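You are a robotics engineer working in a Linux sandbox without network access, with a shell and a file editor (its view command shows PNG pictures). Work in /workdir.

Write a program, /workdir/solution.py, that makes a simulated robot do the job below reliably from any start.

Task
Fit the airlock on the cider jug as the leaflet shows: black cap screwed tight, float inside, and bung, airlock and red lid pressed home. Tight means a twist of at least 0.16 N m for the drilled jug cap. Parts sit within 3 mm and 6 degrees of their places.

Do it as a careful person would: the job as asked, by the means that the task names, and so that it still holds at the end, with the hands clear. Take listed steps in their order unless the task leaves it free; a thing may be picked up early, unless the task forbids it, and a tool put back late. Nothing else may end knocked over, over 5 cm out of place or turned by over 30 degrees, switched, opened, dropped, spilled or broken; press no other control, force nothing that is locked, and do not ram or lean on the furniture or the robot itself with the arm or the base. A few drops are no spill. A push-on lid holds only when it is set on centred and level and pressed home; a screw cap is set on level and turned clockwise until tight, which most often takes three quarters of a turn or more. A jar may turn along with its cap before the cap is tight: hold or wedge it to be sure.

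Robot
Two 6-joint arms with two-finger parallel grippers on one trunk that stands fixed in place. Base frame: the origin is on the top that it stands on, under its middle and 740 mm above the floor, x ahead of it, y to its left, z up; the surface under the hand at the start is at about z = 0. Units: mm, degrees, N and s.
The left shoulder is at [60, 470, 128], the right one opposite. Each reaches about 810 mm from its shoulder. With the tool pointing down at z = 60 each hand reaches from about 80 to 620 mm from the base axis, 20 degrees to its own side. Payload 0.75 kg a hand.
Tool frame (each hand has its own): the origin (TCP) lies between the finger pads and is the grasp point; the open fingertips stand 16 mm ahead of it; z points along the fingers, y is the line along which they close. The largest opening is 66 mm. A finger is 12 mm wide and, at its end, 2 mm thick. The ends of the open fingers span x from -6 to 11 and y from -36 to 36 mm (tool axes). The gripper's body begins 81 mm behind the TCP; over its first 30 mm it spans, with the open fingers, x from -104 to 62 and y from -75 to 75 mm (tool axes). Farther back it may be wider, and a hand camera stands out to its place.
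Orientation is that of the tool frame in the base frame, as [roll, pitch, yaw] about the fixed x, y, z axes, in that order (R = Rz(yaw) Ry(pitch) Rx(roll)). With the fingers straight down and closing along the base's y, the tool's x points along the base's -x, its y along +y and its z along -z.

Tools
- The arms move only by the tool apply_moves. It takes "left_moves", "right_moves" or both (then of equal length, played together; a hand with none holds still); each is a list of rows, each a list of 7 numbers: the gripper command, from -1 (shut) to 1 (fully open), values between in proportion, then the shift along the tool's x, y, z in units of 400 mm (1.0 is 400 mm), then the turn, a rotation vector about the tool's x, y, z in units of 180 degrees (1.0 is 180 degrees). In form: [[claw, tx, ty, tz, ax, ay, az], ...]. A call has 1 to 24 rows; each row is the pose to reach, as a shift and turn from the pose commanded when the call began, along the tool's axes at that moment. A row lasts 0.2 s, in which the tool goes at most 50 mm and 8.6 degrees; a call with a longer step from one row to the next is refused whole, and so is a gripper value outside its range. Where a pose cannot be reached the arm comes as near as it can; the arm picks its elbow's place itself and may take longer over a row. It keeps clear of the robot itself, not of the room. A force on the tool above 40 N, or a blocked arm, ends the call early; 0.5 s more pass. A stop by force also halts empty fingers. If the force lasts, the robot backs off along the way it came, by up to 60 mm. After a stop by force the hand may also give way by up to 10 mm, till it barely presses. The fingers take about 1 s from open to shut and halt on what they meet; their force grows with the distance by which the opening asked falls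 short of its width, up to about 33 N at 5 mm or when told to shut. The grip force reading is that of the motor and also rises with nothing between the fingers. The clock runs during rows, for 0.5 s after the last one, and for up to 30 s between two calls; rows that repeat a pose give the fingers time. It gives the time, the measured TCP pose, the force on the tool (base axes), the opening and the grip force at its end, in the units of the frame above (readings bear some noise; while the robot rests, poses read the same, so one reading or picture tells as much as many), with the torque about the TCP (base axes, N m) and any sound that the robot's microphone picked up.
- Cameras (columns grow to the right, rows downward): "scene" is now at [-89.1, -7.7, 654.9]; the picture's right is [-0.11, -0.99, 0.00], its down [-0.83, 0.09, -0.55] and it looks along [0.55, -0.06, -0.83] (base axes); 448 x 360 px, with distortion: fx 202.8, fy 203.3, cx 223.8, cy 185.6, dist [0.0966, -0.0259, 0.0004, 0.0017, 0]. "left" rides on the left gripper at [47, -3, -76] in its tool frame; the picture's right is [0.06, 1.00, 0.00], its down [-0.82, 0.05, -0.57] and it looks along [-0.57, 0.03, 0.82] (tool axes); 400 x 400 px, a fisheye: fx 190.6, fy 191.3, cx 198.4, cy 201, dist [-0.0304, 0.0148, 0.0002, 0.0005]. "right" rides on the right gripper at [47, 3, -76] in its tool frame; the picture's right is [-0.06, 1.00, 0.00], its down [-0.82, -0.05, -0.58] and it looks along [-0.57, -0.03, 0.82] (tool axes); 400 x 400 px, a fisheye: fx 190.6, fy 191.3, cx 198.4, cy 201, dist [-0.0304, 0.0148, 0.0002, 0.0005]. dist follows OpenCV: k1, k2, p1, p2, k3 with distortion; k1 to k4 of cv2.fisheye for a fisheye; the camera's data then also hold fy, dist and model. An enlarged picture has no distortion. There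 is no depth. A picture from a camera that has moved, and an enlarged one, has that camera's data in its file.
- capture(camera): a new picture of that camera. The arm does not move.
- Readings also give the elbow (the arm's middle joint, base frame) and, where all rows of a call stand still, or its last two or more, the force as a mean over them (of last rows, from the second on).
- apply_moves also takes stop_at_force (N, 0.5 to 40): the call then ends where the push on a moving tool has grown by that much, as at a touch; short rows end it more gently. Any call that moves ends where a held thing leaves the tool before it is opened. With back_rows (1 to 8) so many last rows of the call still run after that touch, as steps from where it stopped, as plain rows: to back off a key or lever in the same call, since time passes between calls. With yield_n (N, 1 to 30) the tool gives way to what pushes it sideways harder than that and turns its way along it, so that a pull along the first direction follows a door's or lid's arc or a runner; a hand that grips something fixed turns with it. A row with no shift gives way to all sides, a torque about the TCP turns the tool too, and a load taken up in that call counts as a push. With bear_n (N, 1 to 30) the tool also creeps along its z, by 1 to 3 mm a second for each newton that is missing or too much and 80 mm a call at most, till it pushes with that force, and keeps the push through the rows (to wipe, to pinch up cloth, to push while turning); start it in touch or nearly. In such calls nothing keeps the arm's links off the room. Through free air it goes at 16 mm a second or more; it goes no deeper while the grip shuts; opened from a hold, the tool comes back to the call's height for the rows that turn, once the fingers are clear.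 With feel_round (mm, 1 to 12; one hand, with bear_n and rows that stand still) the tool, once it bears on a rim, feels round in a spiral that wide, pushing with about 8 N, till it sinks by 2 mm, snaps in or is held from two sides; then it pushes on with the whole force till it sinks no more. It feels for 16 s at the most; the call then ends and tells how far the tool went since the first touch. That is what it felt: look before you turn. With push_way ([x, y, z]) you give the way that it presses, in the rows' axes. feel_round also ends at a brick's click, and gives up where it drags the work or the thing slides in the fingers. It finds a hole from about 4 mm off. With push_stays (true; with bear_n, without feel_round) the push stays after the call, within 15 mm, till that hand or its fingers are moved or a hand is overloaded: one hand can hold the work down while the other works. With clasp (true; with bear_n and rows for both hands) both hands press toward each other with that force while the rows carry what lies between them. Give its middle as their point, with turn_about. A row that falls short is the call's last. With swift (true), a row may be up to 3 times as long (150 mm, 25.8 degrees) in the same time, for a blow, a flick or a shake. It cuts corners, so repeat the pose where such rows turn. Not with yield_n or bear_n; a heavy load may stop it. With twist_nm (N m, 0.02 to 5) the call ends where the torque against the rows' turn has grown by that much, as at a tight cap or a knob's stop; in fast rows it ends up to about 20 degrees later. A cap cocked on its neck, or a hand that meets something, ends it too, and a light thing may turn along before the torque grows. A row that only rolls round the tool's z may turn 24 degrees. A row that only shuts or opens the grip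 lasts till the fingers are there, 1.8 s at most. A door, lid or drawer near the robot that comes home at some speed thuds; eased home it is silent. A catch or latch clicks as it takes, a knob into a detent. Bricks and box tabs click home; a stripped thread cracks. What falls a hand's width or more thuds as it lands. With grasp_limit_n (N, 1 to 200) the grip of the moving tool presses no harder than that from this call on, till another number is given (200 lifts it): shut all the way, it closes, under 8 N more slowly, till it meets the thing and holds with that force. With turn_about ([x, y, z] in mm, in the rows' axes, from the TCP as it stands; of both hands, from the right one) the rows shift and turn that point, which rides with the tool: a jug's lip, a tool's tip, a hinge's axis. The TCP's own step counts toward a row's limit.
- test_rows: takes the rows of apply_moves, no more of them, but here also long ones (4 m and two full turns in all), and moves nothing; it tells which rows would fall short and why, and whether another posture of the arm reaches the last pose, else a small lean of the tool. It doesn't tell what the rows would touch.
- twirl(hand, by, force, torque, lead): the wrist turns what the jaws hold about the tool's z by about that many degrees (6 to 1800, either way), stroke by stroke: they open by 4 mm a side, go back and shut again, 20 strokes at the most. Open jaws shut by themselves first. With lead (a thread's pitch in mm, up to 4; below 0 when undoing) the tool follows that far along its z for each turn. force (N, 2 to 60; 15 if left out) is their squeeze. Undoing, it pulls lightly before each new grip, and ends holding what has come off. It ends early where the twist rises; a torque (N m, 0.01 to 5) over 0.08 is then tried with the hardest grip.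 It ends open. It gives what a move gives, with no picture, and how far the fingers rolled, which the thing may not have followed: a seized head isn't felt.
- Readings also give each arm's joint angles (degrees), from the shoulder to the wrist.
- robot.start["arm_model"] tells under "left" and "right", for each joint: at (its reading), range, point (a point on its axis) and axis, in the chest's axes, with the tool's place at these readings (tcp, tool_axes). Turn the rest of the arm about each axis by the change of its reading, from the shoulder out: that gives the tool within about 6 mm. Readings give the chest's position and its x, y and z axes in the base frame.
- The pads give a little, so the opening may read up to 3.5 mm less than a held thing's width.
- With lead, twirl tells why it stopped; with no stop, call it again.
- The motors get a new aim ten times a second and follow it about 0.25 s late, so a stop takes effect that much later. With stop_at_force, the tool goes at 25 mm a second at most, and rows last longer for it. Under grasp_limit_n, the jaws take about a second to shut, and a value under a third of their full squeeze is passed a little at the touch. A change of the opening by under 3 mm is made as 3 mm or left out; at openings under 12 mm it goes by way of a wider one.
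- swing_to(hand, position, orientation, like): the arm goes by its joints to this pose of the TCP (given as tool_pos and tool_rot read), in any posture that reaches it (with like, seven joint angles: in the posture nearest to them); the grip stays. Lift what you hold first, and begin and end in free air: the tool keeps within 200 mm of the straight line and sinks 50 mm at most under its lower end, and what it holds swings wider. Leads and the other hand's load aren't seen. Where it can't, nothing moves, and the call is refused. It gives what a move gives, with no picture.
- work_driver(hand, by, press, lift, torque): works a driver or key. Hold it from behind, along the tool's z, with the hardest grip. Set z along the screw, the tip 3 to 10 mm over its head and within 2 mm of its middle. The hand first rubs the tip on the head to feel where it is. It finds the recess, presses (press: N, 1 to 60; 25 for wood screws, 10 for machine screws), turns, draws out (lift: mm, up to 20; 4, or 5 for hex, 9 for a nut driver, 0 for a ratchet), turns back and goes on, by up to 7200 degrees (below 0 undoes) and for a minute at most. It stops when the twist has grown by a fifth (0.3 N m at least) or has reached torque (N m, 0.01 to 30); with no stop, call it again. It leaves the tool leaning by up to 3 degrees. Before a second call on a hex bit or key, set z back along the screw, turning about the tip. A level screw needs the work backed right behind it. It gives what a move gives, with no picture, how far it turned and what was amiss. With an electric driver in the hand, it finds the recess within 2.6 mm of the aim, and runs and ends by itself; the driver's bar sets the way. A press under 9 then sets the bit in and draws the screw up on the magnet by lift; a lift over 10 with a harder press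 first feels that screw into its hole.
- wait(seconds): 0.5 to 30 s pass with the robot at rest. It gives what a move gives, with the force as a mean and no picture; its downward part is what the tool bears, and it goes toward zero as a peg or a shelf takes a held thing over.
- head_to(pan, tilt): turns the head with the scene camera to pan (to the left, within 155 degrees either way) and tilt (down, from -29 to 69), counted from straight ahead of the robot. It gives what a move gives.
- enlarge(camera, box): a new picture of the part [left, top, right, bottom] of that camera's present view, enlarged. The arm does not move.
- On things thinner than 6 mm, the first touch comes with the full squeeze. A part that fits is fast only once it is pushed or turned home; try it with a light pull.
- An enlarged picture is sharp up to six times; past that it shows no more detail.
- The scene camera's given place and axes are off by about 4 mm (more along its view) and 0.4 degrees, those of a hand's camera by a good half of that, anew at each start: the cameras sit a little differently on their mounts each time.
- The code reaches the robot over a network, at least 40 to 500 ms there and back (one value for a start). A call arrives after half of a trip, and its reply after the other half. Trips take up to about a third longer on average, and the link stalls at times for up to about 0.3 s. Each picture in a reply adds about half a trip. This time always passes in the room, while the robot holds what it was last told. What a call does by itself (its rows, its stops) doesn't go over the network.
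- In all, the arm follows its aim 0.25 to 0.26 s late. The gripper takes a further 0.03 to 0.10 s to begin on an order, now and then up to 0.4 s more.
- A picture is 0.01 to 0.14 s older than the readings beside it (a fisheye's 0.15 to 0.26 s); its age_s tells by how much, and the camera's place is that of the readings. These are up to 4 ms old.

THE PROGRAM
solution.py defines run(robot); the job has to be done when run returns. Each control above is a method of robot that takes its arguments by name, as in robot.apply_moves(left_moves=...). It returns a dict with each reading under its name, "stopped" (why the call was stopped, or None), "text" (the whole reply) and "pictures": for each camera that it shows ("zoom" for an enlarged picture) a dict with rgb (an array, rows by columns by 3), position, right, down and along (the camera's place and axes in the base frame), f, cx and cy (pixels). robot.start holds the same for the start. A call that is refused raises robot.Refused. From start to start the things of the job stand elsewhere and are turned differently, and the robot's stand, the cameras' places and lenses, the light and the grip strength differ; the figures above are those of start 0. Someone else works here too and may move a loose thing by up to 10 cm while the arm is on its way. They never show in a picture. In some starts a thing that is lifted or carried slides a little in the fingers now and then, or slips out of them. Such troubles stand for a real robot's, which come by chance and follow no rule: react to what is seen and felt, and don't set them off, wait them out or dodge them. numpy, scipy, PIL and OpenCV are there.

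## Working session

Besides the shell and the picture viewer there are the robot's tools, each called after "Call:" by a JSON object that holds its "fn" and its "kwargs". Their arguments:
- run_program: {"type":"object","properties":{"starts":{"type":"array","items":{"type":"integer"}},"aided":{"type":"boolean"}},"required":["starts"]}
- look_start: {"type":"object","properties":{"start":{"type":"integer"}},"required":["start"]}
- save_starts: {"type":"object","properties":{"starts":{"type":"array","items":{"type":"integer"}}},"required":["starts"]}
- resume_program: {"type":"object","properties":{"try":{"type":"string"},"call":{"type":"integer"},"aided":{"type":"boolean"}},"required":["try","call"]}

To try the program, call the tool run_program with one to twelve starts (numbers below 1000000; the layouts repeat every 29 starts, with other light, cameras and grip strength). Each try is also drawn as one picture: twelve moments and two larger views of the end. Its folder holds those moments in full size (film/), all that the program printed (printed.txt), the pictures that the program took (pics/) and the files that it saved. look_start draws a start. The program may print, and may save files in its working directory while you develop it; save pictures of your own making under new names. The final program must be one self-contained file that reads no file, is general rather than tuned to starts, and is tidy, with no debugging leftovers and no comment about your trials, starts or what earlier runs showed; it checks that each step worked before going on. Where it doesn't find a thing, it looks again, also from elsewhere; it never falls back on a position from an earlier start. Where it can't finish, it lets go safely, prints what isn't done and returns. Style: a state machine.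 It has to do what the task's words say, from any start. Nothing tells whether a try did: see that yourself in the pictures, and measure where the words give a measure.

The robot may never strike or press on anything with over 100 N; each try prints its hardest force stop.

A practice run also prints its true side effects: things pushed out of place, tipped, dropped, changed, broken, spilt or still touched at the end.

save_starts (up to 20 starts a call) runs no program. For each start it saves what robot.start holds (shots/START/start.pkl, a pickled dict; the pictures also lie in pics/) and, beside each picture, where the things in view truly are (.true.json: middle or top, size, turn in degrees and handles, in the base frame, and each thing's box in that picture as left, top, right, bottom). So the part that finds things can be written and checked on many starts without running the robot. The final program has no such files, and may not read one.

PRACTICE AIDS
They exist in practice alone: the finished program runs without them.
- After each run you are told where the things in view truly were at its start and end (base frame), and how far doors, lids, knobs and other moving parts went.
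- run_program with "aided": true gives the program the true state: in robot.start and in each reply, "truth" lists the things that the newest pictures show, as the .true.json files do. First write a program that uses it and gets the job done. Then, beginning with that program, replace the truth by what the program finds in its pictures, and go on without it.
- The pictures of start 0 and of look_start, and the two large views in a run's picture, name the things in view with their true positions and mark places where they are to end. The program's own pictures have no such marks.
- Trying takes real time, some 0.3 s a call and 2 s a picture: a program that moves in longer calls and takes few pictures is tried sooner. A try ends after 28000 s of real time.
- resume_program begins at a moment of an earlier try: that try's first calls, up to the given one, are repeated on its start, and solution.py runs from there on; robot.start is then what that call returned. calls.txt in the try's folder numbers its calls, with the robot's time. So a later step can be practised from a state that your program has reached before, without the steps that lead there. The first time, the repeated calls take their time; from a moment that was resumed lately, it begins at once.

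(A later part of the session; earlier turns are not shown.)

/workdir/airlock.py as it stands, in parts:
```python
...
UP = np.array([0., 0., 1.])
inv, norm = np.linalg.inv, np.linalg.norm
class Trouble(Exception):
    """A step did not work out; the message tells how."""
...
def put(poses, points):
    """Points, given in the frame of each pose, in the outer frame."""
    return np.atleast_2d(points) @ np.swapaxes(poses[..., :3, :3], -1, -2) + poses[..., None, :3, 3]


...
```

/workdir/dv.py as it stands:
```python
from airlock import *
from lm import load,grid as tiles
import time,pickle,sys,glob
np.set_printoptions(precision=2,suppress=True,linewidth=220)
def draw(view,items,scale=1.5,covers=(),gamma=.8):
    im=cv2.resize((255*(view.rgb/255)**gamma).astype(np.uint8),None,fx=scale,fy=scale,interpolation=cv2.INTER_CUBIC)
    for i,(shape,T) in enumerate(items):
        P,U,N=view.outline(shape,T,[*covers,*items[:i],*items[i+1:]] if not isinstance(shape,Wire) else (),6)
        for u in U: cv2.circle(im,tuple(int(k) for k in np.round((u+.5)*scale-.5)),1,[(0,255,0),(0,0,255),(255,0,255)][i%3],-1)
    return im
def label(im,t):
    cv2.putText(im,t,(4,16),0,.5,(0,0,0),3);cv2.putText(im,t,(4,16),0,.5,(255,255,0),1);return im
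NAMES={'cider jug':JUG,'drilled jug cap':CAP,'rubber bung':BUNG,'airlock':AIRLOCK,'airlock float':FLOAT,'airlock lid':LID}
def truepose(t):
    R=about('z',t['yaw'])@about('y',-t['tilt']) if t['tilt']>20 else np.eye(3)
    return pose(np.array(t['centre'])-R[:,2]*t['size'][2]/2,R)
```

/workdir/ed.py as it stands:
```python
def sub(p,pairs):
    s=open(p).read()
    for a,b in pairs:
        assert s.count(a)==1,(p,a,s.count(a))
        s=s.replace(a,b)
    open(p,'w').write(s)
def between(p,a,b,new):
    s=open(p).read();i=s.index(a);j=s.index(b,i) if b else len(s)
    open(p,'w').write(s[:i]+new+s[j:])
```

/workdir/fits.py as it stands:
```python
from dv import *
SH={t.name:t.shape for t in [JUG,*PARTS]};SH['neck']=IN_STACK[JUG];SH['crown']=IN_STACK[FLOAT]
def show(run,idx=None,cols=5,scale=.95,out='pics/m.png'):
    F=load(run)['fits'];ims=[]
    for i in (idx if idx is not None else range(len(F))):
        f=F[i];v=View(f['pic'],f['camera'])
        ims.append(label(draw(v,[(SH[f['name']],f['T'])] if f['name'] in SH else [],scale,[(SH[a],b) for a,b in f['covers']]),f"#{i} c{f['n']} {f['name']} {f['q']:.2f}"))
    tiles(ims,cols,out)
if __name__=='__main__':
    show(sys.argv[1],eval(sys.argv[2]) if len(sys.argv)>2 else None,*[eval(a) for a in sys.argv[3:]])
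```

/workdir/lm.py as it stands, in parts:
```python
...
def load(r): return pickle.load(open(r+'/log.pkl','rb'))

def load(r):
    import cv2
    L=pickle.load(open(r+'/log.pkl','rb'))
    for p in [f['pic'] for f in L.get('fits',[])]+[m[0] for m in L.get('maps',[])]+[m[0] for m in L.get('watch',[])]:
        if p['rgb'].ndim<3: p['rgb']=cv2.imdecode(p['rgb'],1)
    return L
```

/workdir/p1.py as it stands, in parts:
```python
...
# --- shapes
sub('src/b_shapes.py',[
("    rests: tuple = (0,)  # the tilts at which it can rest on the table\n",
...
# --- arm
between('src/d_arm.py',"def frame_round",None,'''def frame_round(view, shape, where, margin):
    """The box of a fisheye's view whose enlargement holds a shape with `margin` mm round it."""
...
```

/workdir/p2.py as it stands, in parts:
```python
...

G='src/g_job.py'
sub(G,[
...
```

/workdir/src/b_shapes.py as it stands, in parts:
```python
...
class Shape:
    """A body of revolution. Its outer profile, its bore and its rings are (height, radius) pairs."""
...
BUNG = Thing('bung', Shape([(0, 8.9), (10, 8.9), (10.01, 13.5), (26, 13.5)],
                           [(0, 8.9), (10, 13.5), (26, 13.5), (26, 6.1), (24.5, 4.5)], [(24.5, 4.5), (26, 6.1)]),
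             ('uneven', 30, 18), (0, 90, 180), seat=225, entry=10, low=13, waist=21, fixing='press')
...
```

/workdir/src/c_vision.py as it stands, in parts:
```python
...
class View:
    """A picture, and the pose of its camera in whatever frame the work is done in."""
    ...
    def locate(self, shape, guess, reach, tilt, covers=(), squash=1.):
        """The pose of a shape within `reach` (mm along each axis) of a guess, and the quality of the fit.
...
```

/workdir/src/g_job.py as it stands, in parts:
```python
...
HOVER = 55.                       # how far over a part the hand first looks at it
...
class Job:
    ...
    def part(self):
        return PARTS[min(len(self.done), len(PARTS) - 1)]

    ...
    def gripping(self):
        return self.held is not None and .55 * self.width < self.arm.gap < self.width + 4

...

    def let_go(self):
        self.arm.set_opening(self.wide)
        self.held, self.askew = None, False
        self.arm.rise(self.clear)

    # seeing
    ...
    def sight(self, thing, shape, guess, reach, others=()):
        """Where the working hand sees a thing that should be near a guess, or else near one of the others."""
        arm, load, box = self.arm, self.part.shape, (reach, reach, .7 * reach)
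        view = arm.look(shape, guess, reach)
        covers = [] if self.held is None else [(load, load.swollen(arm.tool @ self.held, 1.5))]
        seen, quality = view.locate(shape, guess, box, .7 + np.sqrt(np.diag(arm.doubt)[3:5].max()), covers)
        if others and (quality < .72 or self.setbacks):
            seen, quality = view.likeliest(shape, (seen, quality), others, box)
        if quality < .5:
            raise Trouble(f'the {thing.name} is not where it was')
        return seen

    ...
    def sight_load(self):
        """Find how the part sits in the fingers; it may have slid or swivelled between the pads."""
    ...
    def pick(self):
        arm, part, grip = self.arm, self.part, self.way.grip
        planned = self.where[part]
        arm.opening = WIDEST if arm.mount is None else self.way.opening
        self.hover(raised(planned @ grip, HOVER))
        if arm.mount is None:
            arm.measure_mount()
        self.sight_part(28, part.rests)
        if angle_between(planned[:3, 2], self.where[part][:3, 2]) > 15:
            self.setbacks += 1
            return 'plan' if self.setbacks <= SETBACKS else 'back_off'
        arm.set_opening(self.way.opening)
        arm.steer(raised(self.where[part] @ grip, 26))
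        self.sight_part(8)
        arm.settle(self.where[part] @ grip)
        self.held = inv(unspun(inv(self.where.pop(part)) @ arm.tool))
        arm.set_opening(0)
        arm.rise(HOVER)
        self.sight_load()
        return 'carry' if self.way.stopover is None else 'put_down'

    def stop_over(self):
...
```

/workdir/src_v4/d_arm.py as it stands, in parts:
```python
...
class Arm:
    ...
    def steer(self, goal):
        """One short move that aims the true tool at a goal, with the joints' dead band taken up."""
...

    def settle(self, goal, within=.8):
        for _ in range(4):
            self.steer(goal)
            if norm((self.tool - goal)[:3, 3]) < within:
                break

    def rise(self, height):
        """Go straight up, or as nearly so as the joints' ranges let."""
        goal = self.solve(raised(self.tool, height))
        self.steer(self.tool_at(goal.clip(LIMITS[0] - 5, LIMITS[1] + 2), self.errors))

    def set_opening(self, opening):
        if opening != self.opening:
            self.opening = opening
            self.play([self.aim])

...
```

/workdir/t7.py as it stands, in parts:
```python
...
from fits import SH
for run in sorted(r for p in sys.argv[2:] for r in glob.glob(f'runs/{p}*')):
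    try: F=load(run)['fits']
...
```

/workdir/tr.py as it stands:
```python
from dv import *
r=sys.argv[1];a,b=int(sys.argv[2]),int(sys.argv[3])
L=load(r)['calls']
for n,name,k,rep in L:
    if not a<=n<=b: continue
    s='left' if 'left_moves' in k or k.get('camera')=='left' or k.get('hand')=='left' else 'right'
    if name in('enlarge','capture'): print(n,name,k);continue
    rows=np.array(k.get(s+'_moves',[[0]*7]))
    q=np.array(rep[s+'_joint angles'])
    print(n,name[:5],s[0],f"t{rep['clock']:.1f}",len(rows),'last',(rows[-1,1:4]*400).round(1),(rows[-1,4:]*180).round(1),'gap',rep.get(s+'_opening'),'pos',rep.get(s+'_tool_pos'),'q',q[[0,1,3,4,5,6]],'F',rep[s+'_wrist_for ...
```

View /workdir/pics/m.png

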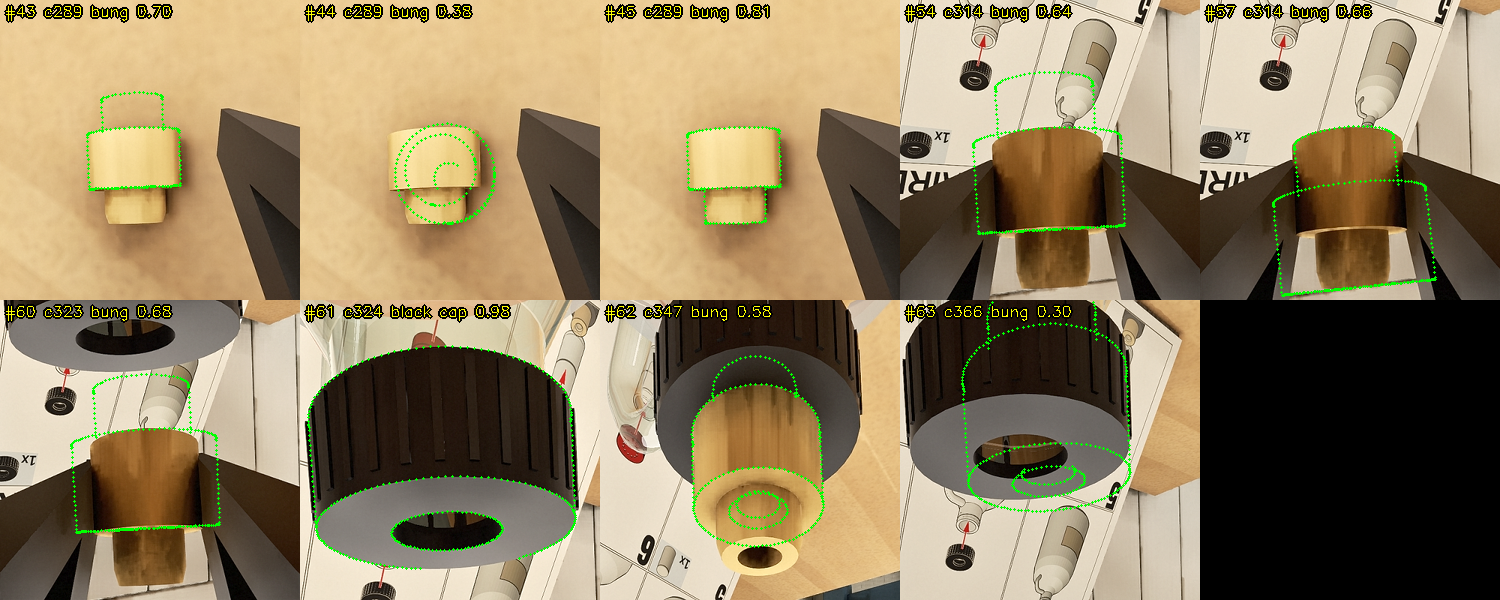

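```bash
cd /workdir && python3 tr.py runs/022_start162 558 567; OMP_NUM_THREADS=1 python3 t5.py "bung,black cap,airlock" 022 | cut -c1-150
```

```text
558 apply l t824.5 2 last [ 18.8 -19.1  42.6] [ 1.3 -1.   0.5] gap 62.3 pos [387.7, -145.6, 90.8] q [62.7 50.6 45.  -3.6 44.2  5.9] F [2.1, -3.7, 2.2]
559 enlarge {'camera': 'left', 'box': [140, 36, 281, 139]}
560 apply l t827.1 5 last [32.5  6.  36.4] [ 0.3  1.1 -0.1] gap 62.3 pos [387.0, -144.9, 45.4] q [62.5 53.  48.8 -2.7 38.6  5.3] F [0.7, -2.3, 2.7]
561 enlarge {'camera': 'left', 'box': [161, 76, 261, 160]}
562 apply l t829.2 3 last [22.6  4.1 23.7] [-0.7  0.8  1.1] gap 62.3 pos [389.0, -141.5, 14.8] q [62.3 55.1 50.5 -3.7 35.6  5.2] F [-1.0, 1.7, 4.7]
563 apply l t830.5 2 last [-5.  -0.7  0.1] [ 0.6 -0.8 -0.7] gap 62.3 pos [390.0, -143.3, 14.6] q [62.2 55.6 49.7 -2.9 35.6  4.6] F [-8.1, 14.2, 5.1]
564 apply l t831.8 2 last [-1.1 -0.7 -0.4] [ 0.2 -0.2 -2. ] gap 62.3 pos [390.7, -144.3, 14.9] q [62.1 55.7 49.5 -2.4 35.4  5.9] F [-4.0, 6.1, 3.3]
565 apply l t833.1 2 last [-22.3  -7.4 -23.7] [-0.3 -1.8  2.6] gap 62.3 pos [391.7, -142.6, 24.3] q [62.1 54.8 49.5 -3.2 36.4  5.4] F [8.3, -14.5, -3.0]
566 apply l t835.0 1 last [ 0. -0.  0.] [-0.  0. -0.] gap 0.0 pos [391.1, -144.0, 28.1] q [62.2 54.4 49.5 -3.3 36.3  5.3] F [6.9, -12.0, -2.8]
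567 apply l t837.0 5 last [-43.3   0.1 -51.6] [-0.  -0.4 -0. ] gap 0.0 pos [389.9, -143.6, 88.1] q [62.3 51.1 44.2 -2.9 45.2  4.6] F [0.4, -1.9, -4.5]
022_start159 0 black cap guess [0 0] q 0.87 ev 106 -> [0 0] q 0.87 ev 106 flip q 0.60 ev 53 true 0 2.5s 
022_start159 3 black cap guess [0 0] q 0.84 ev 100 -> [0 0] q 0.84 ev 100 flip q 0.58 ev 49 true 0 2.5s 
022_start159 24 bung guess [0 0] q 0.89 ev 97 -> [0 0] q 0.89 ev 97 flip q 0.67 ev 46 true 0 2.0s 
022_start159 27 bung guess [0 0] q 0.86 ev 97 -> [0 0] q 0.86 ev 97 flip q 0.61 ev 38 true 0 2.2s 
022_start159 42 airlock guess [  90. -114.] q 0.90 ev 94 -> [  90. -117.] q 0.91 ev 96 flip q 0.49 ev 15 true 90 3.0s 
022_start159 45 airlock guess [  90. -114.] q 0.90 ev 91 -> [  90. -117.] q 0.90 ev 93 flip q 0.52 ev 20 true 90 2.8s 
022_start161 0 black cap guess [0 0] q 0.90 ev 116 -> [0 0] q 0.91 ev 116 flip q 0.64 ev 65 true 0 2.4s 
022_start161 3 black cap guess [0 0] q 0.89 ev 102 -> [0 0] q 0.89 ev 102 flip q 0.61 ev 51 true 0 2.3s 
022_start161 21 bung guess [0 0] q 0.90 ev 105 -> [0 0] q 0.90 ev 105 flip q 0.63 ev 42 true 0 2.0s 
022_start161 24 bung guess [ 90. -17.] q 0.84 ev 81 -> [ 90. -19.] q 0.84 ev 82 flip q 0.40 ev -2 true 90 1.9s 
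022_start161 39 airlock guess [  90. -176.] q 0.94 ev 95 -> [  90. -176.] q 0.93 ev 96 flip q 0.51 ev 19 true 90 2.8s 
022_start161 42 airlock guess [90. 25.] q 0.88 ev 85 -> [90. 25.] q 0.90 ev 91 flip q 0.48 ev 11 true 90 3.0s 
022_start162 0 black cap guess [0 0] q 0.87 ev 103 -> [0 0] q 0.87 ev 103 flip q 0.59 ev 45 true 0 2.3s 
022_start162 3 black cap guess [0 0] q 0.88 ev 102 -> [0 0] q 0.88 ev 102 flip q 0.59 ev 48 true 0 2.3s 
022_start162 22 bung guess [0 0] q 0.90 ev 99 -> [0 0] q 0.90 ev 99 flip q 0.63 ev 40 true 0 2.1s 
022_start162 25 bung guess [0 0] q 0.62 ev 40 -> [180   0] q 0.69 ev 47 flip q 0.62 ev 40 true 180 2.6s 
022_start162 32 bung guess [180   0] q 0.61 ev 34 -> [180   0] q 0.68 ev 45 flip q 0.30 ev -21 true 180 2.6s 
022_start162 42 bung guess [90. 61.] q 0.76 ev 60 -> [90. 63.] q 0.76 ev 60 flip q 0.38 ev -7 true 90 2.5s 
022_start162 60 airlock guess [  90. -103.] q 0.85 ev 80 -> [  90. -101.] q 0.85 ev 81 flip q 0.46 ev 8 true 90 3.0s 
022_start162 63 airlock guess [ 90. -54.] q 0.88 ev 85 -> [ 90. -52.] q 0.88 ev 85 flip q 0.43 ev 7 true 90 3.0s 
022_start164 0 black cap guess [0 0] q 0.83 ev 105 -> [0 0] q 0.82 ev 106 flip q 0.57 ev 47 true 0 2.6s 
022_start164 3 black cap guess [0 0] q 0.87 ev 98 -> [0 0] q 0.87 ev 98 flip q 0.59 ev 46 true 0 2.4s 
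022_start164 24 bung guess [0 0] q 0.83 ev 85 -> [0 0] q 0.84 ev 86 flip q 0.35 ev -9 true 0 1.8s 
022_start164 27 bung guess [ 90. -13.] q 0.79 ev 72 -> [ 90. -10.] q 0.80 ev 73 flip q 0.40 ev -1 true 90 1.6s 
022_start164 42 airlock guess [90. 47.] q 0.91 ev 89 -> [90. 48.] q 0.90 ev 92 flip q 0.50 ev 12 true 90 2.8s 
022_start164 45 airlock guess [90. 47.] q 0.88 ev 85 -> [90. 48.] q 0.89 ev 86 flip q 0.44 ev 4 true 90 2.5s 
022_start165 0 black cap guess [0 0] q 0.84 ev 103 -> [0 0] q 0.84 ev 103 flip q 0.58 ev 48 true 0 2.2s 
022_start165 9 black cap guess [0 0] q 0.78 ev 83 -> [0 0] q 0.80 ev 87 flip q 0.54 ev 41 true 0 2.2s 
022_start165 32 bung guess [0 0] q 0.78 ev 85 -> [0 0] q 0.78 ev 85 flip q 0.29 ev -22 true 0 1.8s 
022_start165 35 bung guess [0 0] q 0.85 ev 94 -> [0 0] q 0.85 ev 94 flip q 0.38 ev 1 true 0 1.8s 
022_start165 53 airlock guess [ 90. -97.] q 0.87 ev 90 -> [ 90. -97.] q 0.87 ev 90 flip q 0.34 ev -6 true 90 2.9s 
022_start165 56 airlock guess [ 90. -96.] q 0.87 ev 91 -> [ 90. -96.] q 0.88 ev 92 flip q 0.37 ev 11 true 90 3.1s 
022_start166 0 black cap guess [0 0] q 0.83 ev 98 -> [0 0] q 0.83 ev 98 flip q 0.60 ev 53 true 0 2.5s 
022_start166 3 black cap guess [0 0] q 0.84 ev 86 -> [0 0] q 0.85 ev 86 flip q 0.56 ev 39 true 0 2.4s 
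022_start166 23 bung guess [0 0] q 0.90 ev 116 -> [0 0] q 0.90 ev 116 flip q 0.65 ev 53 true 0 2.3s 
022_start166 26 bung guess [0 0] q 0.30 ev -21 -> [90. 35.] q 0.83 ev 71 flip q 0.41 ev 6 true 90 2.3s 
022_start166 33 bung guess [90. 35.] q 0.76 ev 58 -> [90. 37.] q 0.75 ev 58 flip q 0.32 ev -2 true 90 2.4s 
022_start166 40 bung guess [  90. -143.] q 0.70 ev 31 -> [90. 34.] q 0.81 ev 65 flip q 0.40 ev -7 true 90 2.3s 
022_start166 64 bung guess [90.  1.] q 0.75 ev 56 -> [90.  4.] q 0.76 ev 59 flip q 0.41 ev -2 true 90 2.5s 
022_start166 79 airlock guess [90. 81.] q 0.89 ev 80 -> [90. 80.] q 0.91 ev 92 flip q 0.46 ev 7 true 90 3.0s 
022_start166 82 airlock guess [90. 77.] q 0.91 ev 85 -> [90. 77.] q 0.91 ev 85 flip q 0.45 ev 15 true 90 2.8s 
```

View /workdir/pics/m.png

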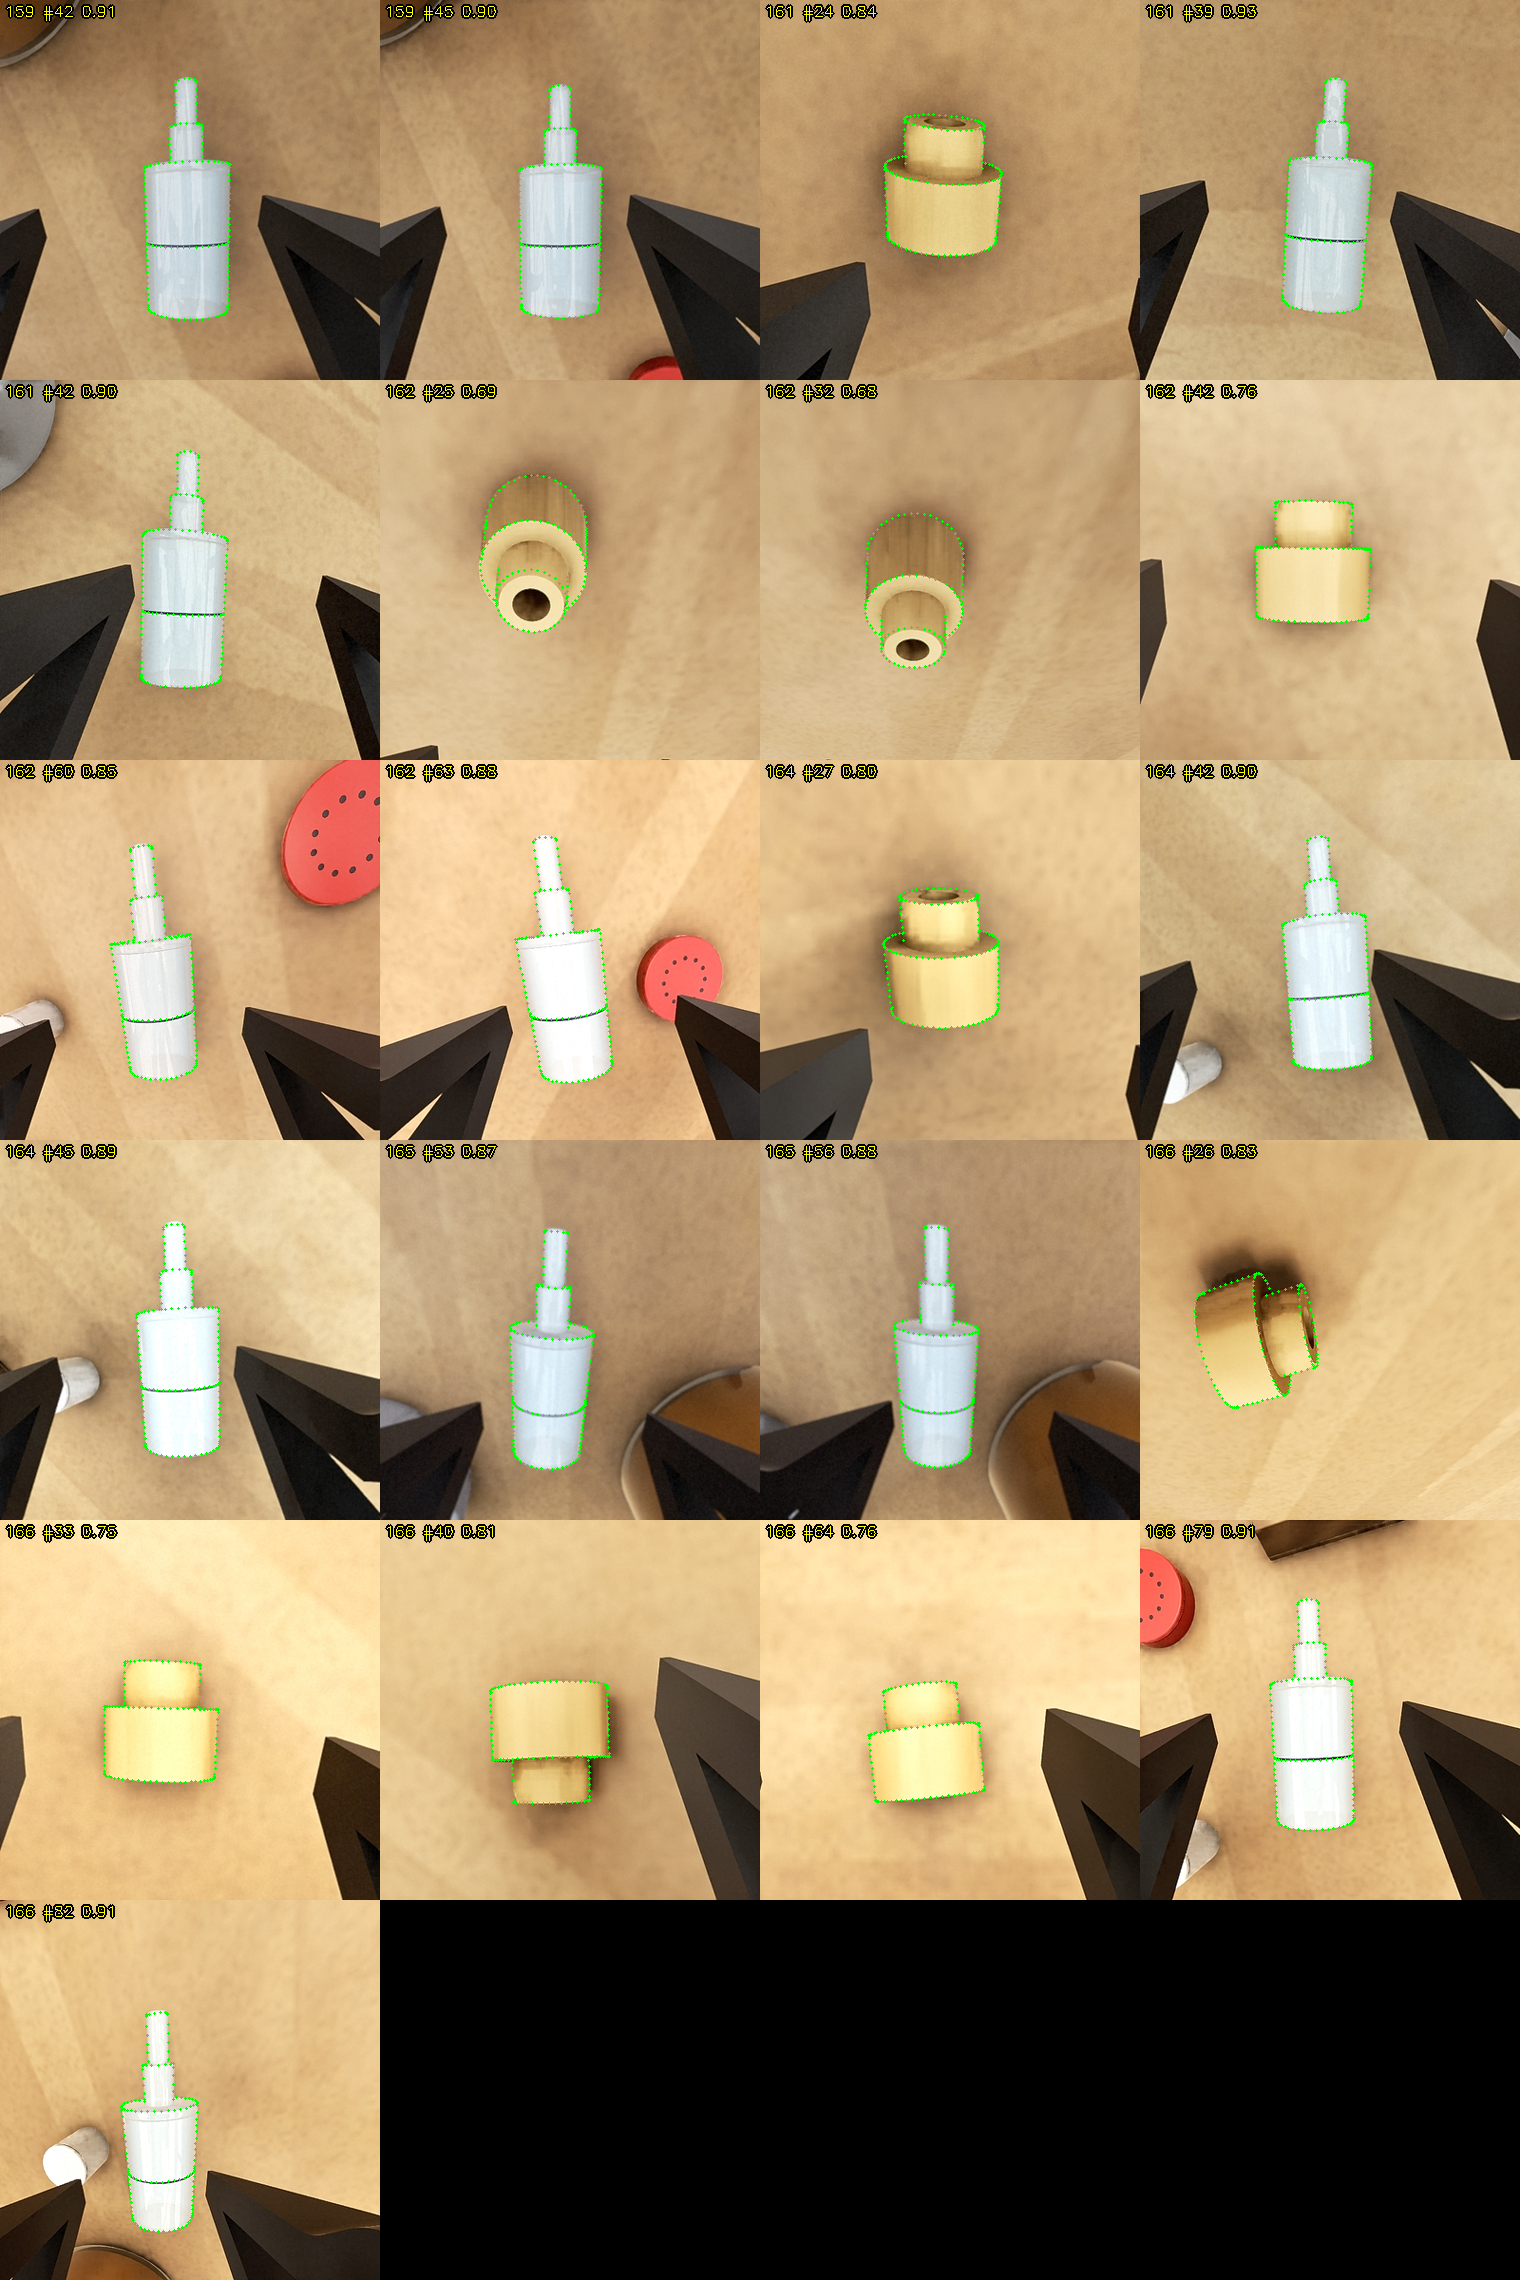

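```bash
cd /workdir && grep -h "^> let_in" runs/0{18,19,20,21,22}*/log.txt | sed -E 's/.*(q \[[^]]*\]).*off/\1/' ; tail -32 runs/022_start162/log.txt | grep -v watch | cut -c1-170; cat t8.out
```

```text
q [-39. -23. 109.   0.  33.   0.] [ 0.7  0.9 27.5]
q [71. 10. 72.  0. 37.  3.] [-0.2  0.6 28. ]
q [-64. -42. 111.   7.  70. -14.] [ 0.4  0.2 26.2]
q [-48.  15.  64.  -0.  50.   2.] [-1.3  1.4 23.3]
q [38.  1. 74.  1. 66.  4.] [-1.1 -0.8 24.1]
q [-53.   5.  67.   6.  76.  -2.] [ 0.2  0.8 22.2]
q [-46. -36. 119.   9.  37. -10.] [-0.4  0.5 25.4]
q [-39. -18. 102.  -3.  42.   2.] [ 0.3 -0.5 30.3]
q [71.  6. 70.  1. 61.  8.] [ 1.5 -0.1 23.6]
q [53. -8. 84.  2. 63.  7.] [-0.8  1.  24. ]
q [-50.  -4.  80.  -2.  62.   2.] [ 0.6 -0.4 24.1]
q [64.  7. 70. -1. 57.  7.] [ 1.3 -1.  22.9]
q [-47.  10.  65.  -5.  58.   5.] [ 1.   0.2 25.1]
q [46.  7. 72.  4. 53. -6.] [ 0.5 -0.4 21.7]
q [-45.  -9.  86.   2.  63.  -6.] [ 0.2 -0.3 20.8]
q [-33. -48. 113.  -7.  73.   6.] [-0.5  0.5 24.6]
q [-50.  -4.  80.  -0.  64.   1.] [-0.1 -0.1 24.1]
q [ 44. -10.  88.   4.  64.  -9.] [ 1.1 -0.8 19.7]
q [-49. -24. 107.  -3.  42.  -1.] [-3.1  0.8 21.4]
q [-46.  -9.  86.   2.  62.  -7.] [-1.3 -1.3 24.4]
q [ 67.  22.  61. -29.  29.  34.] [-0.3 -0.7 32.3]
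q [ 82.  31.  62. -90.  77.  96.] [ 0.5  0.5 32.1]
q [-44.   9.  58.   4.  79.  -5.] [ 0.1  1.1 42.3]
q [ 63.  -3.  90. -18.  36.  25.] [ 0.   0.1 32.2]
q [72.  4. 67. -2. 77. -1.] [ 0.6 -0.3 22.8]
q [ 54.  20.  65.  32.  33. -31.] [-0.7  1.7 32.5]
   map#18 red lid @180 None
   map#18 red lid @90 None
   map#18 block @0 (array([259., -16.,   0.]), array([0., 0., 1.]))
   map#19 red lid @0 None
   map#19 red lid @180 None
   map#19 red lid @90 None
   map#20 red lid @0 None
   map#20 red lid @180 None
   map#20 red lid @90 None
   map#21 red lid @0 None
   map#21 red lid @180 None
   map#21 red lid @90 None
   TROUBLE survey c1340: Trouble('the red lid is nowhere to be seen')
> back_off   lid l c1340 t1822 gap 21.2 F [2.9 1.1 5.2] q [ 30. -35.  95.  -0. 105.   1.]
> survey     lid l c1342 t1828 gap 22.0 F [-4.3  0.8 -5.7] q [ 30. -32.  88.   0. 110.   0.]
   map#22 jug @0 (array([431., 139., 116.]), array([0., 0., 1.]))
   map#22 red lid @0 None
   map#22 red lid @180 None
   map#22 red lid @90 None
   map#22 block @0 (array([259., -16.,   0.]), array([0., 0., 1.]))
   map#23 red lid @0 None
   map#23 red lid @180 None
   map#23 red lid @90 None
   map#24 red lid @0 None
   map#24 red lid @180 None
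   map#24 red lid @90 None
   map#25 red lid @0 None
   map#25 red lid @180 None
   map#25 red lid @90 None
   TROUBLE survey c1367: Trouble('the red lid is nowhere to be seen')
> back_off   lid l c1367 t1853 gap 22.3 F [2.5 1.1 5. ] q [ 30. -34.  95.  -0. 105.   1.]
> finish     lid l c1369 t1860 gap 23.0 F [-2.3 -1.2 -5.6] q [ 30. -32.  88.  -0. 110.   0.]
116 117 118 119 120 121 grep: runs/020*/log.txt: No such file or directory
```

```bash
cd /workdir && grep -v -E "watch|map#|fit#" runs/022_start162/log.txt | sed -n '/^> pick .* lid l c62/,$p' | cut -c1-150 | head -50; python3 tr.py runs/022_start162 538 548; python3 fits.py runs/022_start162 "[111,112,113,114,115,116,117,276,277]" 5 .75
```

```text
> pick       lid l c622 t908 gap 62.3 F [4.  0.5 5.3] q [ 32. -35.  94.  -0. 106.   1.]
> carry      lid l c637 t936 gap 41.4 F [ 1.1 -1.3 -5.8] q [-69.  48.  53.  10.  41. -16.] off [ -89.7 -300.2 -261.5]
> set_on     lid l c640 t942 gap 41.0 F [ 7.6 -7.9  5.4] q [-45.   3.  66.   4.  71.  -7.] off [-4.4  1.4 44.3]
   TROUBLE set_on c746: Trouble('the red lid does not go in')
> back_off   lid l c746 t1071 gap 41.0 F [-6.9  4.3 -6.2] q [-45.  -2.  74.   3.  66.  -6.] off [-5.2  1.4 27.3]
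> survey     lid l c748 t1074 gap 41.0 F [-4.8  6.6 -8.4] q [-45.   0.  64.   4.  75.  -7.] off [-10.3   8.   64.7]
> plan       lid l c756 t1080 gap 41.0 F [3.4 0.7 5.3] q [ 32. -35.  94.  -1. 106.   1.] off [-199.3  434.2   23.7]
> carry      lid l c756 t1080 gap 41.0 F [3.4 0.7 5.3] q [ 32. -35.  94.  -1. 106.   1.] off [-199.3  434.2   23.7]
> set_on     lid l c759 t1089 gap 41.0 F [-4.1  6.9 -5.3] q [-44.  -0.  68.   4.  71.  -6.] off [-2.4  6.9 50.6]
   TROUBLE set_on c864: Trouble('the red lid does not go in')
> back_off   lid l c864 t1218 gap 41.0 F [-6.2  5.4 -6.8] q [-45.   0.  72.   3.  68.  -6.] off [-5.   0.3 23.4]
> survey     lid l c866 t1221 gap 41.0 F [-5.   7.6 -8.6] q [-45.   2.  63.   4.  77.  -7.] off [-10.9   9.3  58.9]
> plan       lid l c874 t1227 gap 40.3 F [ 3.1 -0.6  4.9] q [ 32. -35.  94.  -1. 107.   1.] off [-203.3  433.8   30.6]
> carry      lid l c874 t1227 gap 40.3 F [ 3.1 -0.6  4.9] q [ 32. -35.  94.  -1. 107.   1.] off [-203.3  433.8   30.6]
> set_on     lid l c877 t1236 gap 40.3 F [-5.2  5.7 -7.3] q [-44.   1.  66.   4.  73.  -6.] off [ 0.9  3.4 46.1]
   TROUBLE set_on c978: Trouble('the red lid does not go in')
> back_off   lid l c978 t1366 gap 40.3 F [-6.9  6.5 -6.6] q [-44.   5.  64.   3.  77.  -5.] off [-4.   3.3 24.7]
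> survey     lid l c980 t1369 gap 40.3 F [-7.1  7.1 -9.8] q [-44.   8.  53.   4.  86.  -6.] off [-10.3  11.3  59.5]
> plan       lid l c988 t1374 gap 40.3 F [ 3.  -0.5  5.3] q [ 31. -35.  94.  -0. 107.   1.] off [-206.1  428.9   33.9]
> carry      lid l c988 t1374 gap 40.3 F [ 3.  -0.5  5.3] q [ 31. -35.  94.  -0. 107.   1.] off [-206.1  428.9   33.9]
> set_on     lid l c991 t1384 gap 40.3 F [-6.   7.4 -7.6] q [-44.   8.  56.   3.  83.  -5.] off [-5.3  6.5 49.2]
   TROUBLE set_on c1094: Trouble('the red lid does not go in')
> back_off   lid l c1094 t1512 gap 40.3 F [ 0.2 -0.9  4.1] q [-44.   6.  63.   3.  77.  -6.] off [-1.1 -1.6 22.4]
> survey     lid l c1096 t1514 gap 40.3 F [ -7.8   8.  -10.4] q [-45.   9.  51.   3.  86.  -6.] off [-7.6  5.7 59. ]
> plan       lid l c1104 t1520 gap 40.0 F [ 3.3 -0.8  3.3] q [ 32. -35.  94.  -1. 107.   1.] off [-204.4  429.9   34.1]
> carry      lid l c1104 t1520 gap 40.0 F [ 3.3 -0.8  3.3] q [ 32. -35.  94.  -1. 107.   1.] off [-204.4  429.9   34.1]
> set_on     lid l c1107 t1530 gap 40.3 F [-5.1  7.  -8. ] q [-44.   8.  55.   3.  84.  -5.] off [-3.7  6.4 50. ]
   TROUBLE set_on c1209: Trouble('the red lid does not go in')
> back_off   lid l c1209 t1656 gap 40.0 F [-7.6  5.7 -7.8] q [-44.   6.  62.   3.  78.  -5.] off [-4.3  2.1 26.1]
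> survey     lid l c1211 t1659 gap 40.0 F [-7.6  7.5 -9.9] q [-44.   9.  50.   3.  88.  -6.] off [-9.8  8.7 61.7]
> plan       lid l c1219 t1665 gap 40.0 F [ 3.5 -0.5  4.5] q [ 31. -35.  94.  -0. 106.   1.] off [-202.2  431.5   34.3]
> carry      lid l c1219 t1665 gap 40.0 F [ 3.5 -0.5  4.5] q [ 31. -35.  94.  -0. 106.   1.] off [-202.2  431.5   34.3]
> set_on     lid l c1222 t1674 gap 40.0 F [ -6.8   6.8 -10.1] q [-43.   9.  54.   3.  84.  -5.] off [ 4.9  7.  42.4]
   !! call 1284 stopped: stopped in row 1 (left hand): the held thing left the tool; the commanded pose is now the measured one
   TROUBLE set_on c1284: Trouble('the hand was stopped')
> back_off   lid l c1284 t1751 gap 0.0 F [-2.6  3.1 -3.3] q [-44.   5.  65.   2.  76.  -4.] off [-3.3  1.3 12.4]
> survey     lid l c1287 t1760 gap 19.4 F [-6.8  5.7 -7.6] q [-44.   8.  57.   2.  83.  -4.]
   TROUBLE survey c1313: Trouble('the red lid is nowhere to be seen')
> back_off   lid l c1313 t1790 gap 20.2 F [1.2 2.7 4.8] q [ 30. -35.  95.   0. 105.  -0.]
> survey     lid l c1315 t1797 gap 20.9 F [-0.2 -2.6 -5.3] q [ 30. -32.  88.   0. 110.  -0.]
   TROUBLE survey c1340: Trouble('the red lid is nowhere to be seen')
> back_off   lid l c1340 t1822 gap 21.2 F [2.9 1.1 5.2] q [ 30. -35.  95.  -0. 105.   1.]
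> survey     lid l c1342 t1828 gap 22.0 F [-4.3  0.8 -5.7] q [ 30. -32.  88.   0. 110.   0.]
   TROUBLE survey c1367: Trouble('the red lid is nowhere to be seen')
> back_off   lid l c1367 t1853 gap 22.3 F [2.5 1.1 5. ] q [ 30. -34.  95.  -0. 105.   1.]
> finish     lid l c1369 t1860 gap 23.0 F [-2.3 -1.2 -5.6] q [ 30. -32.  88.  -0. 110.   0.]
538 apply l t799.3 2 last [-2.6 -2.1  4. ] [-0.1  7.2  0.8] gap 23.0 pos [419.1, 137.2, 379.2] q [44.1  9.8 54.1 -3.1 82.5  5.1] F [-7.8, 6.7, -9.3]
539 apply l t800.6 2 last [1.1 1.3 8. ] [-0.6 -0.2  0.7] gap 23.0 pos [423.7, 135.4, 374.1] q [44.  10.  55.1 -3.5 81.   4.9] F [2.8, -3.5, 5.2]
540 apply l t801.9 2 last [ 0.9 -7.6 -9.3] [ 0.8 -0.8  0.7] gap 23.0 pos [421.1, 134.3, 373.8] q [44.5  9.8 55.5 -3.9 81.   4.7] F [8.8, -7.9, 7.2]
541 apply l t803.4 2 last [0.8 2.6 1.8] [ 0.2  0.3 -0.5] gap 23.0 pos [418.9, 132.8, 372.1] q [44.5  9.6 55.9 -3.2 80.9  4.5] F [7.7, -8.8, 7.7]
542 apply l t804.7 2 last [0.3 5.6 2.2] [-1.  -0.1 -1.3] gap 23.0 pos [422.5, 135.5, 369.1] q [44.1  9.5 56.8 -3.7 80.2  5.3] F [9.0, -9.8, 8.0]
543 apply l t806.0 2 last [ 0.8 -1.1 -1.1] [ 0.4 -0.3  0.4] gap 23.0 pos [421.9, 136.4, 369.3] q [44.1  9.1 57.2 -3.5 79.9  5.3] F [8.1, -9.4, 8.1]
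544 apply l t807.3 2 last [ 2.7 -8.7 12.7] [0.6 1.2 1.2] gap 23.0 pos [420.7, 133.3, 367.6] q [44.4  9.1 57.7 -3.6 79.4  5.2] F [1.4, -0.1, 2.8]
545 apply l t808.6 2 last [1.2 3.8 1.7] [-0.1  0.3 -0.1] gap 23.0 pos [420.1, 132.6, 365.8] q [44.4  9.1 58.  -3.3 79.2  4.9] F [-0.1, -1.7, 3.1]
546 apply l t809.9 2 last [ -0.9   5.4 -11.6] [-0.9 -1.3 -0.1] gap 23.0 pos [421.5, 135.3, 366.2] q [44.4  9.  58.  -4.1 79.4  4.7] F [6.8, -8.3, 6.0]
547 apply l t811.3 1 last [-0. -0.  0.] [-0. -0.  0.] gap 44.3 pos [422.7, 136.9, 366.5] q [44.1  8.9 58.2 -3.8 79.2  4.5] F [8.3, -8.7, 6.6]
548 apply l t812.8 3 last [-17.3   0.6 -23. ] [-0.1  0.6 -0.1] gap 44.3 pos [419.7, 140.0, 400.2] q [44.1 12.3 46.  -3.8 88.1  4. ] F [-8.4, 7.7, -10.7]
```

View /workdir/pics/m.png

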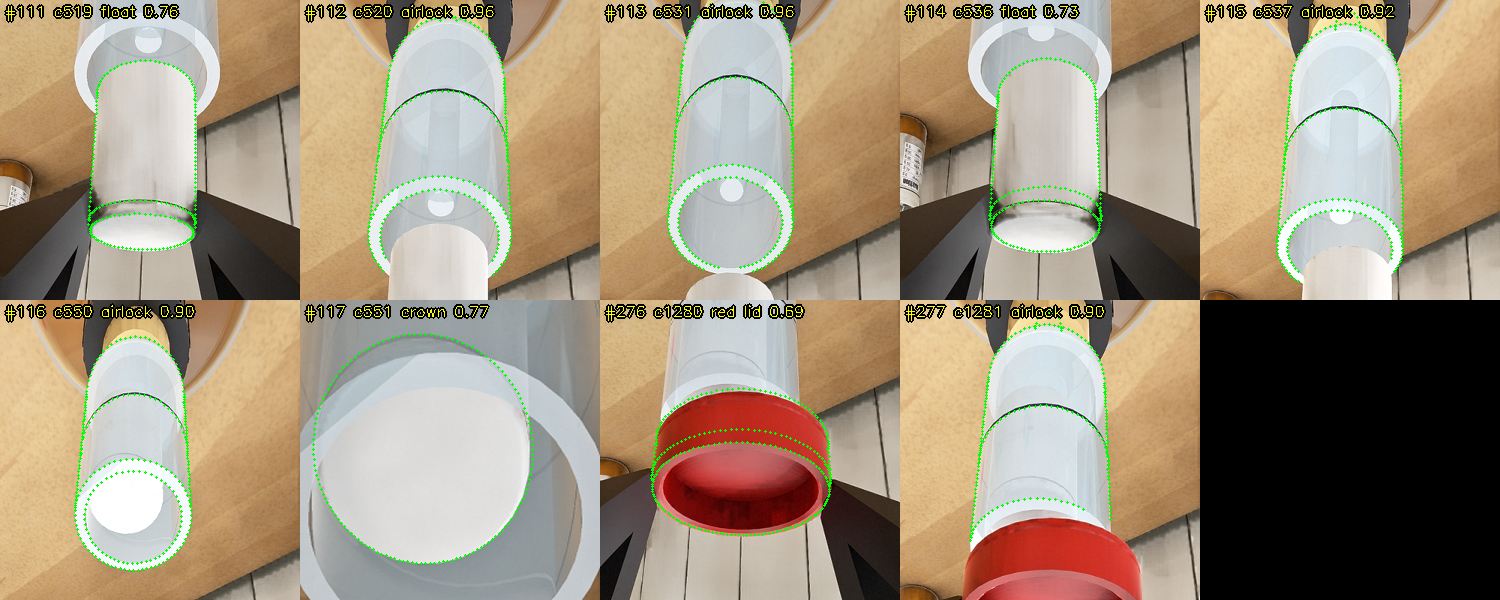

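```bash
cd /workdir && python3 - <<'E'
from ed import *
sub('src/b_shapes.py',[
("[(0, 8.9), (10, 13.5), (26, 13.5), (26, 6.1), (24.5, 4.5)]","[(0, 8.9), (0, 4.5), (10, 13.5), (26, 13.5), (26, 6.1), (24.5, 4.5)]"),
])
between('src/d_arm.py',"    def settle(","    def rise(",'''    def settle(self, goal, within=.8):
        """Steer until the tool is near a goal or meets something. Where the joints stick and jump, less near will do."""
        for slack in (0, 0, 0, 1.2, 1.2, 2, 2, 3):
            self.steer(goal)
            if norm((self.tool - goal)[:3, 3]) < within + slack or self.force[2] > 16:
                break

''')
sub('src/g_job.py',[
("        if others and (quality < .72 or self.setbacks):\n","        if others:\n"),
("""        arm.set_opening(0)
        arm.rise(HOVER)
        self.sight_load()
""","""        self.grasp()
        arm.rise(HOVER)
        self.sight_load()
"""),
("""        arm.set_opening(0)
        if not self.gripping():
            raise Trouble('the cap is not in the fingers')
        return 'screw'
""","""        self.grasp()
        return 'screw'
"""),
("""    def let_go(self):
""","""    def grasp(self):
        self.arm.set_opening(0)
        if not self.gripping():
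            raise Trouble(f'the fingers have missed the {self.part.name}')

    def let_go(self):
"""),
("""            arm.set_opening(self.wide)
            self.held, self.askew = None, False
        arm.rise(self.clear)
        for""","""            arm.set_opening(self.wide if arm.gap > 2 else 0)     # shut fingers could catch a part from within
            self.held, self.askew = None, False
        arm.rise(self.clear)
        for"""),
])
E
./build.sh; cat > t9.py <<'E'
from dv import *
for run in sorted(r for p in sys.argv[1:] for r in glob.glob(f'runs/{p}*')):
    try: F=load(run)['fits']
    except Exception: continue
    for i,f in enumerate(F):
        if f['name']=='crown' and f['q']>.5:
            v=View(f['pic'],f['camera']);o=[]
            for z,r in ((36,12),(35.7,11.6),(35.7,11.8)):
                T,q=v.locate(Shape([(35,r),(36,r)],[(z,r)]),f['guess'],f['reach'],f['tilt']);o.append(f"{q:.2f} {(put(T,36*UP)-put(f['guess'],36*UP))[0].round(1)}")
            print(run[5:],i,*o,sep=' | ')
E
python3 t9.py 018 019 021 022; cat t8.out
```

```text
021_start151 | 42 | 0.75 [-1.7  4.   1.3] | 0.81 [-3.4  6.   4.6] | 0.79 [-2.5  5.   3. ]
021_start153 | 41 | 0.64 [ 1.7 -1.4 -1.7] | 0.64 [ 0.6 -2.6  0.7] | 0.64 [ 0.7 -2.4  0.2]
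021_start155 | 68 | 0.69 [-4.6  4.4  1.4] | 0.58 [-3.   2.7  0.9] | 0.67 [-6.5  6.5  3.9]
021_start158 | 52 | 0.64 [-1.   0.3 -2. ] | 0.77 [-6.2  4.5  4.5] | 0.77 [-5.2  3.7  3. ]
022_start162 | 117 | 0.77 [-3.8 -0.2  2.9] | 0.84 [-5.   0.7  5.5] | 0.81 [-4.  -0.1  3.7]
022_start165 | 104 | 0.76 [-2.5 -2.3  1.4] | 0.80 [-3.4 -4.7  5.2] | 0.76 [-2.9 -3.4  3.4]
116 117 118 119 120 121 122 
```

```bash
cd /workdir && grep -h -A2 "crown q" runs/0{18,19,21}*/log.txt | grep -E "crown|proud" | cut -c1-100 | paste - - ; cat t8.out; uptime; ps aux --sort=-%cpu | head -4 | cut -c1-150
```

```text
   fit#51 c360 crown q=0.62 shift [-4.6  5.7  1.3] tilt [-2.1  1.7 -0.1]	   proud 1.3
   fit#39 c310 crown q=0.73 shift [-2.5  1.4  1.1] tilt [-2.2  1.7 -0.1]	   proud 1.1
   fit#53 c335 crown q=0.76 shift [ 1.3 -0.3 -0.4] tilt [ 0.2  0.3 -0. ]	   proud -0.4
   fit#48 c346 crown q=0.82 shift [-5.5 -1.2  2.7] tilt [-1.3 -1.6 -0. ]	   proud 2.7
   fit#72 c374 crown q=0.86 shift [-1.4  5.4  0.9] tilt [-1.4  1.3 -0. ]	   proud 0.9
   fit#47 c335 crown q=0.83 shift [-1.8 -4.5  2.6] tilt [-1.3 -2.1 -0.1]	   proud 2.6
   fit#51 c386 crown q=0.75 shift [-1.6  3.4  0.9] tilt [-1.2  1.2 -0. ]	   proud 0.9
   fit#50 c379 crown q=0.69 shift [-3.6 -3.9  1.6] tilt [-1.4 -1.6 -0. ]	   proud 1.6
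   fit#89 c490 crown q=0.79 shift [-1.8  2.9  1.8] tilt [-1.3  1.  -0. ]	   proud 1.8
   fit#47 c363 crown q=0.77 shift [-4.2  3.   0.6] tilt [-1.4  0.9 -0. ]	   proud 0.6
   fit#42 c316 crown q=0.75 shift [-1.7  4.   1.3] tilt [-1.8  1.9 -0.1]	   proud 1.3
   fit#41 c295 crown q=0.64 shift [ 1.7 -1.4 -1.7] tilt [-0.1  0.2 -0. ]	   proud -1.7
   fit#68 c382 crown q=0.69 shift [-4.6  4.4  1.4] tilt [-2.1  2.2 -0.1]	   proud 1.4
   fit#52 c336 crown q=0.64 shift [-1.   0.3 -2. ] tilt [ 0.9 -0.4 -0. ]	   proud -2.0
116 117 118 119 120 121 122  11:32:15 up  2:18,  0 users,  load average: 1.34, 1.21, 0.81
USER       PID %CPU %MEM    VSZ   RSS TTY      STAT START   TIME COMMAND
root         1  0.6  0.3  65156 13164 ?        S<Ll 09:13   0:53 /process_api --firecracker-init --addr 0.0.0.0:2024 --max-ws-buffer-size 32768 --bloc
```

```bash
cd /workdir && sleep 560; cat t8.out
```

```text
116 117 118 119 120 121 122 123 124 125 126 127 128 129 130 131 132 133 134 
```

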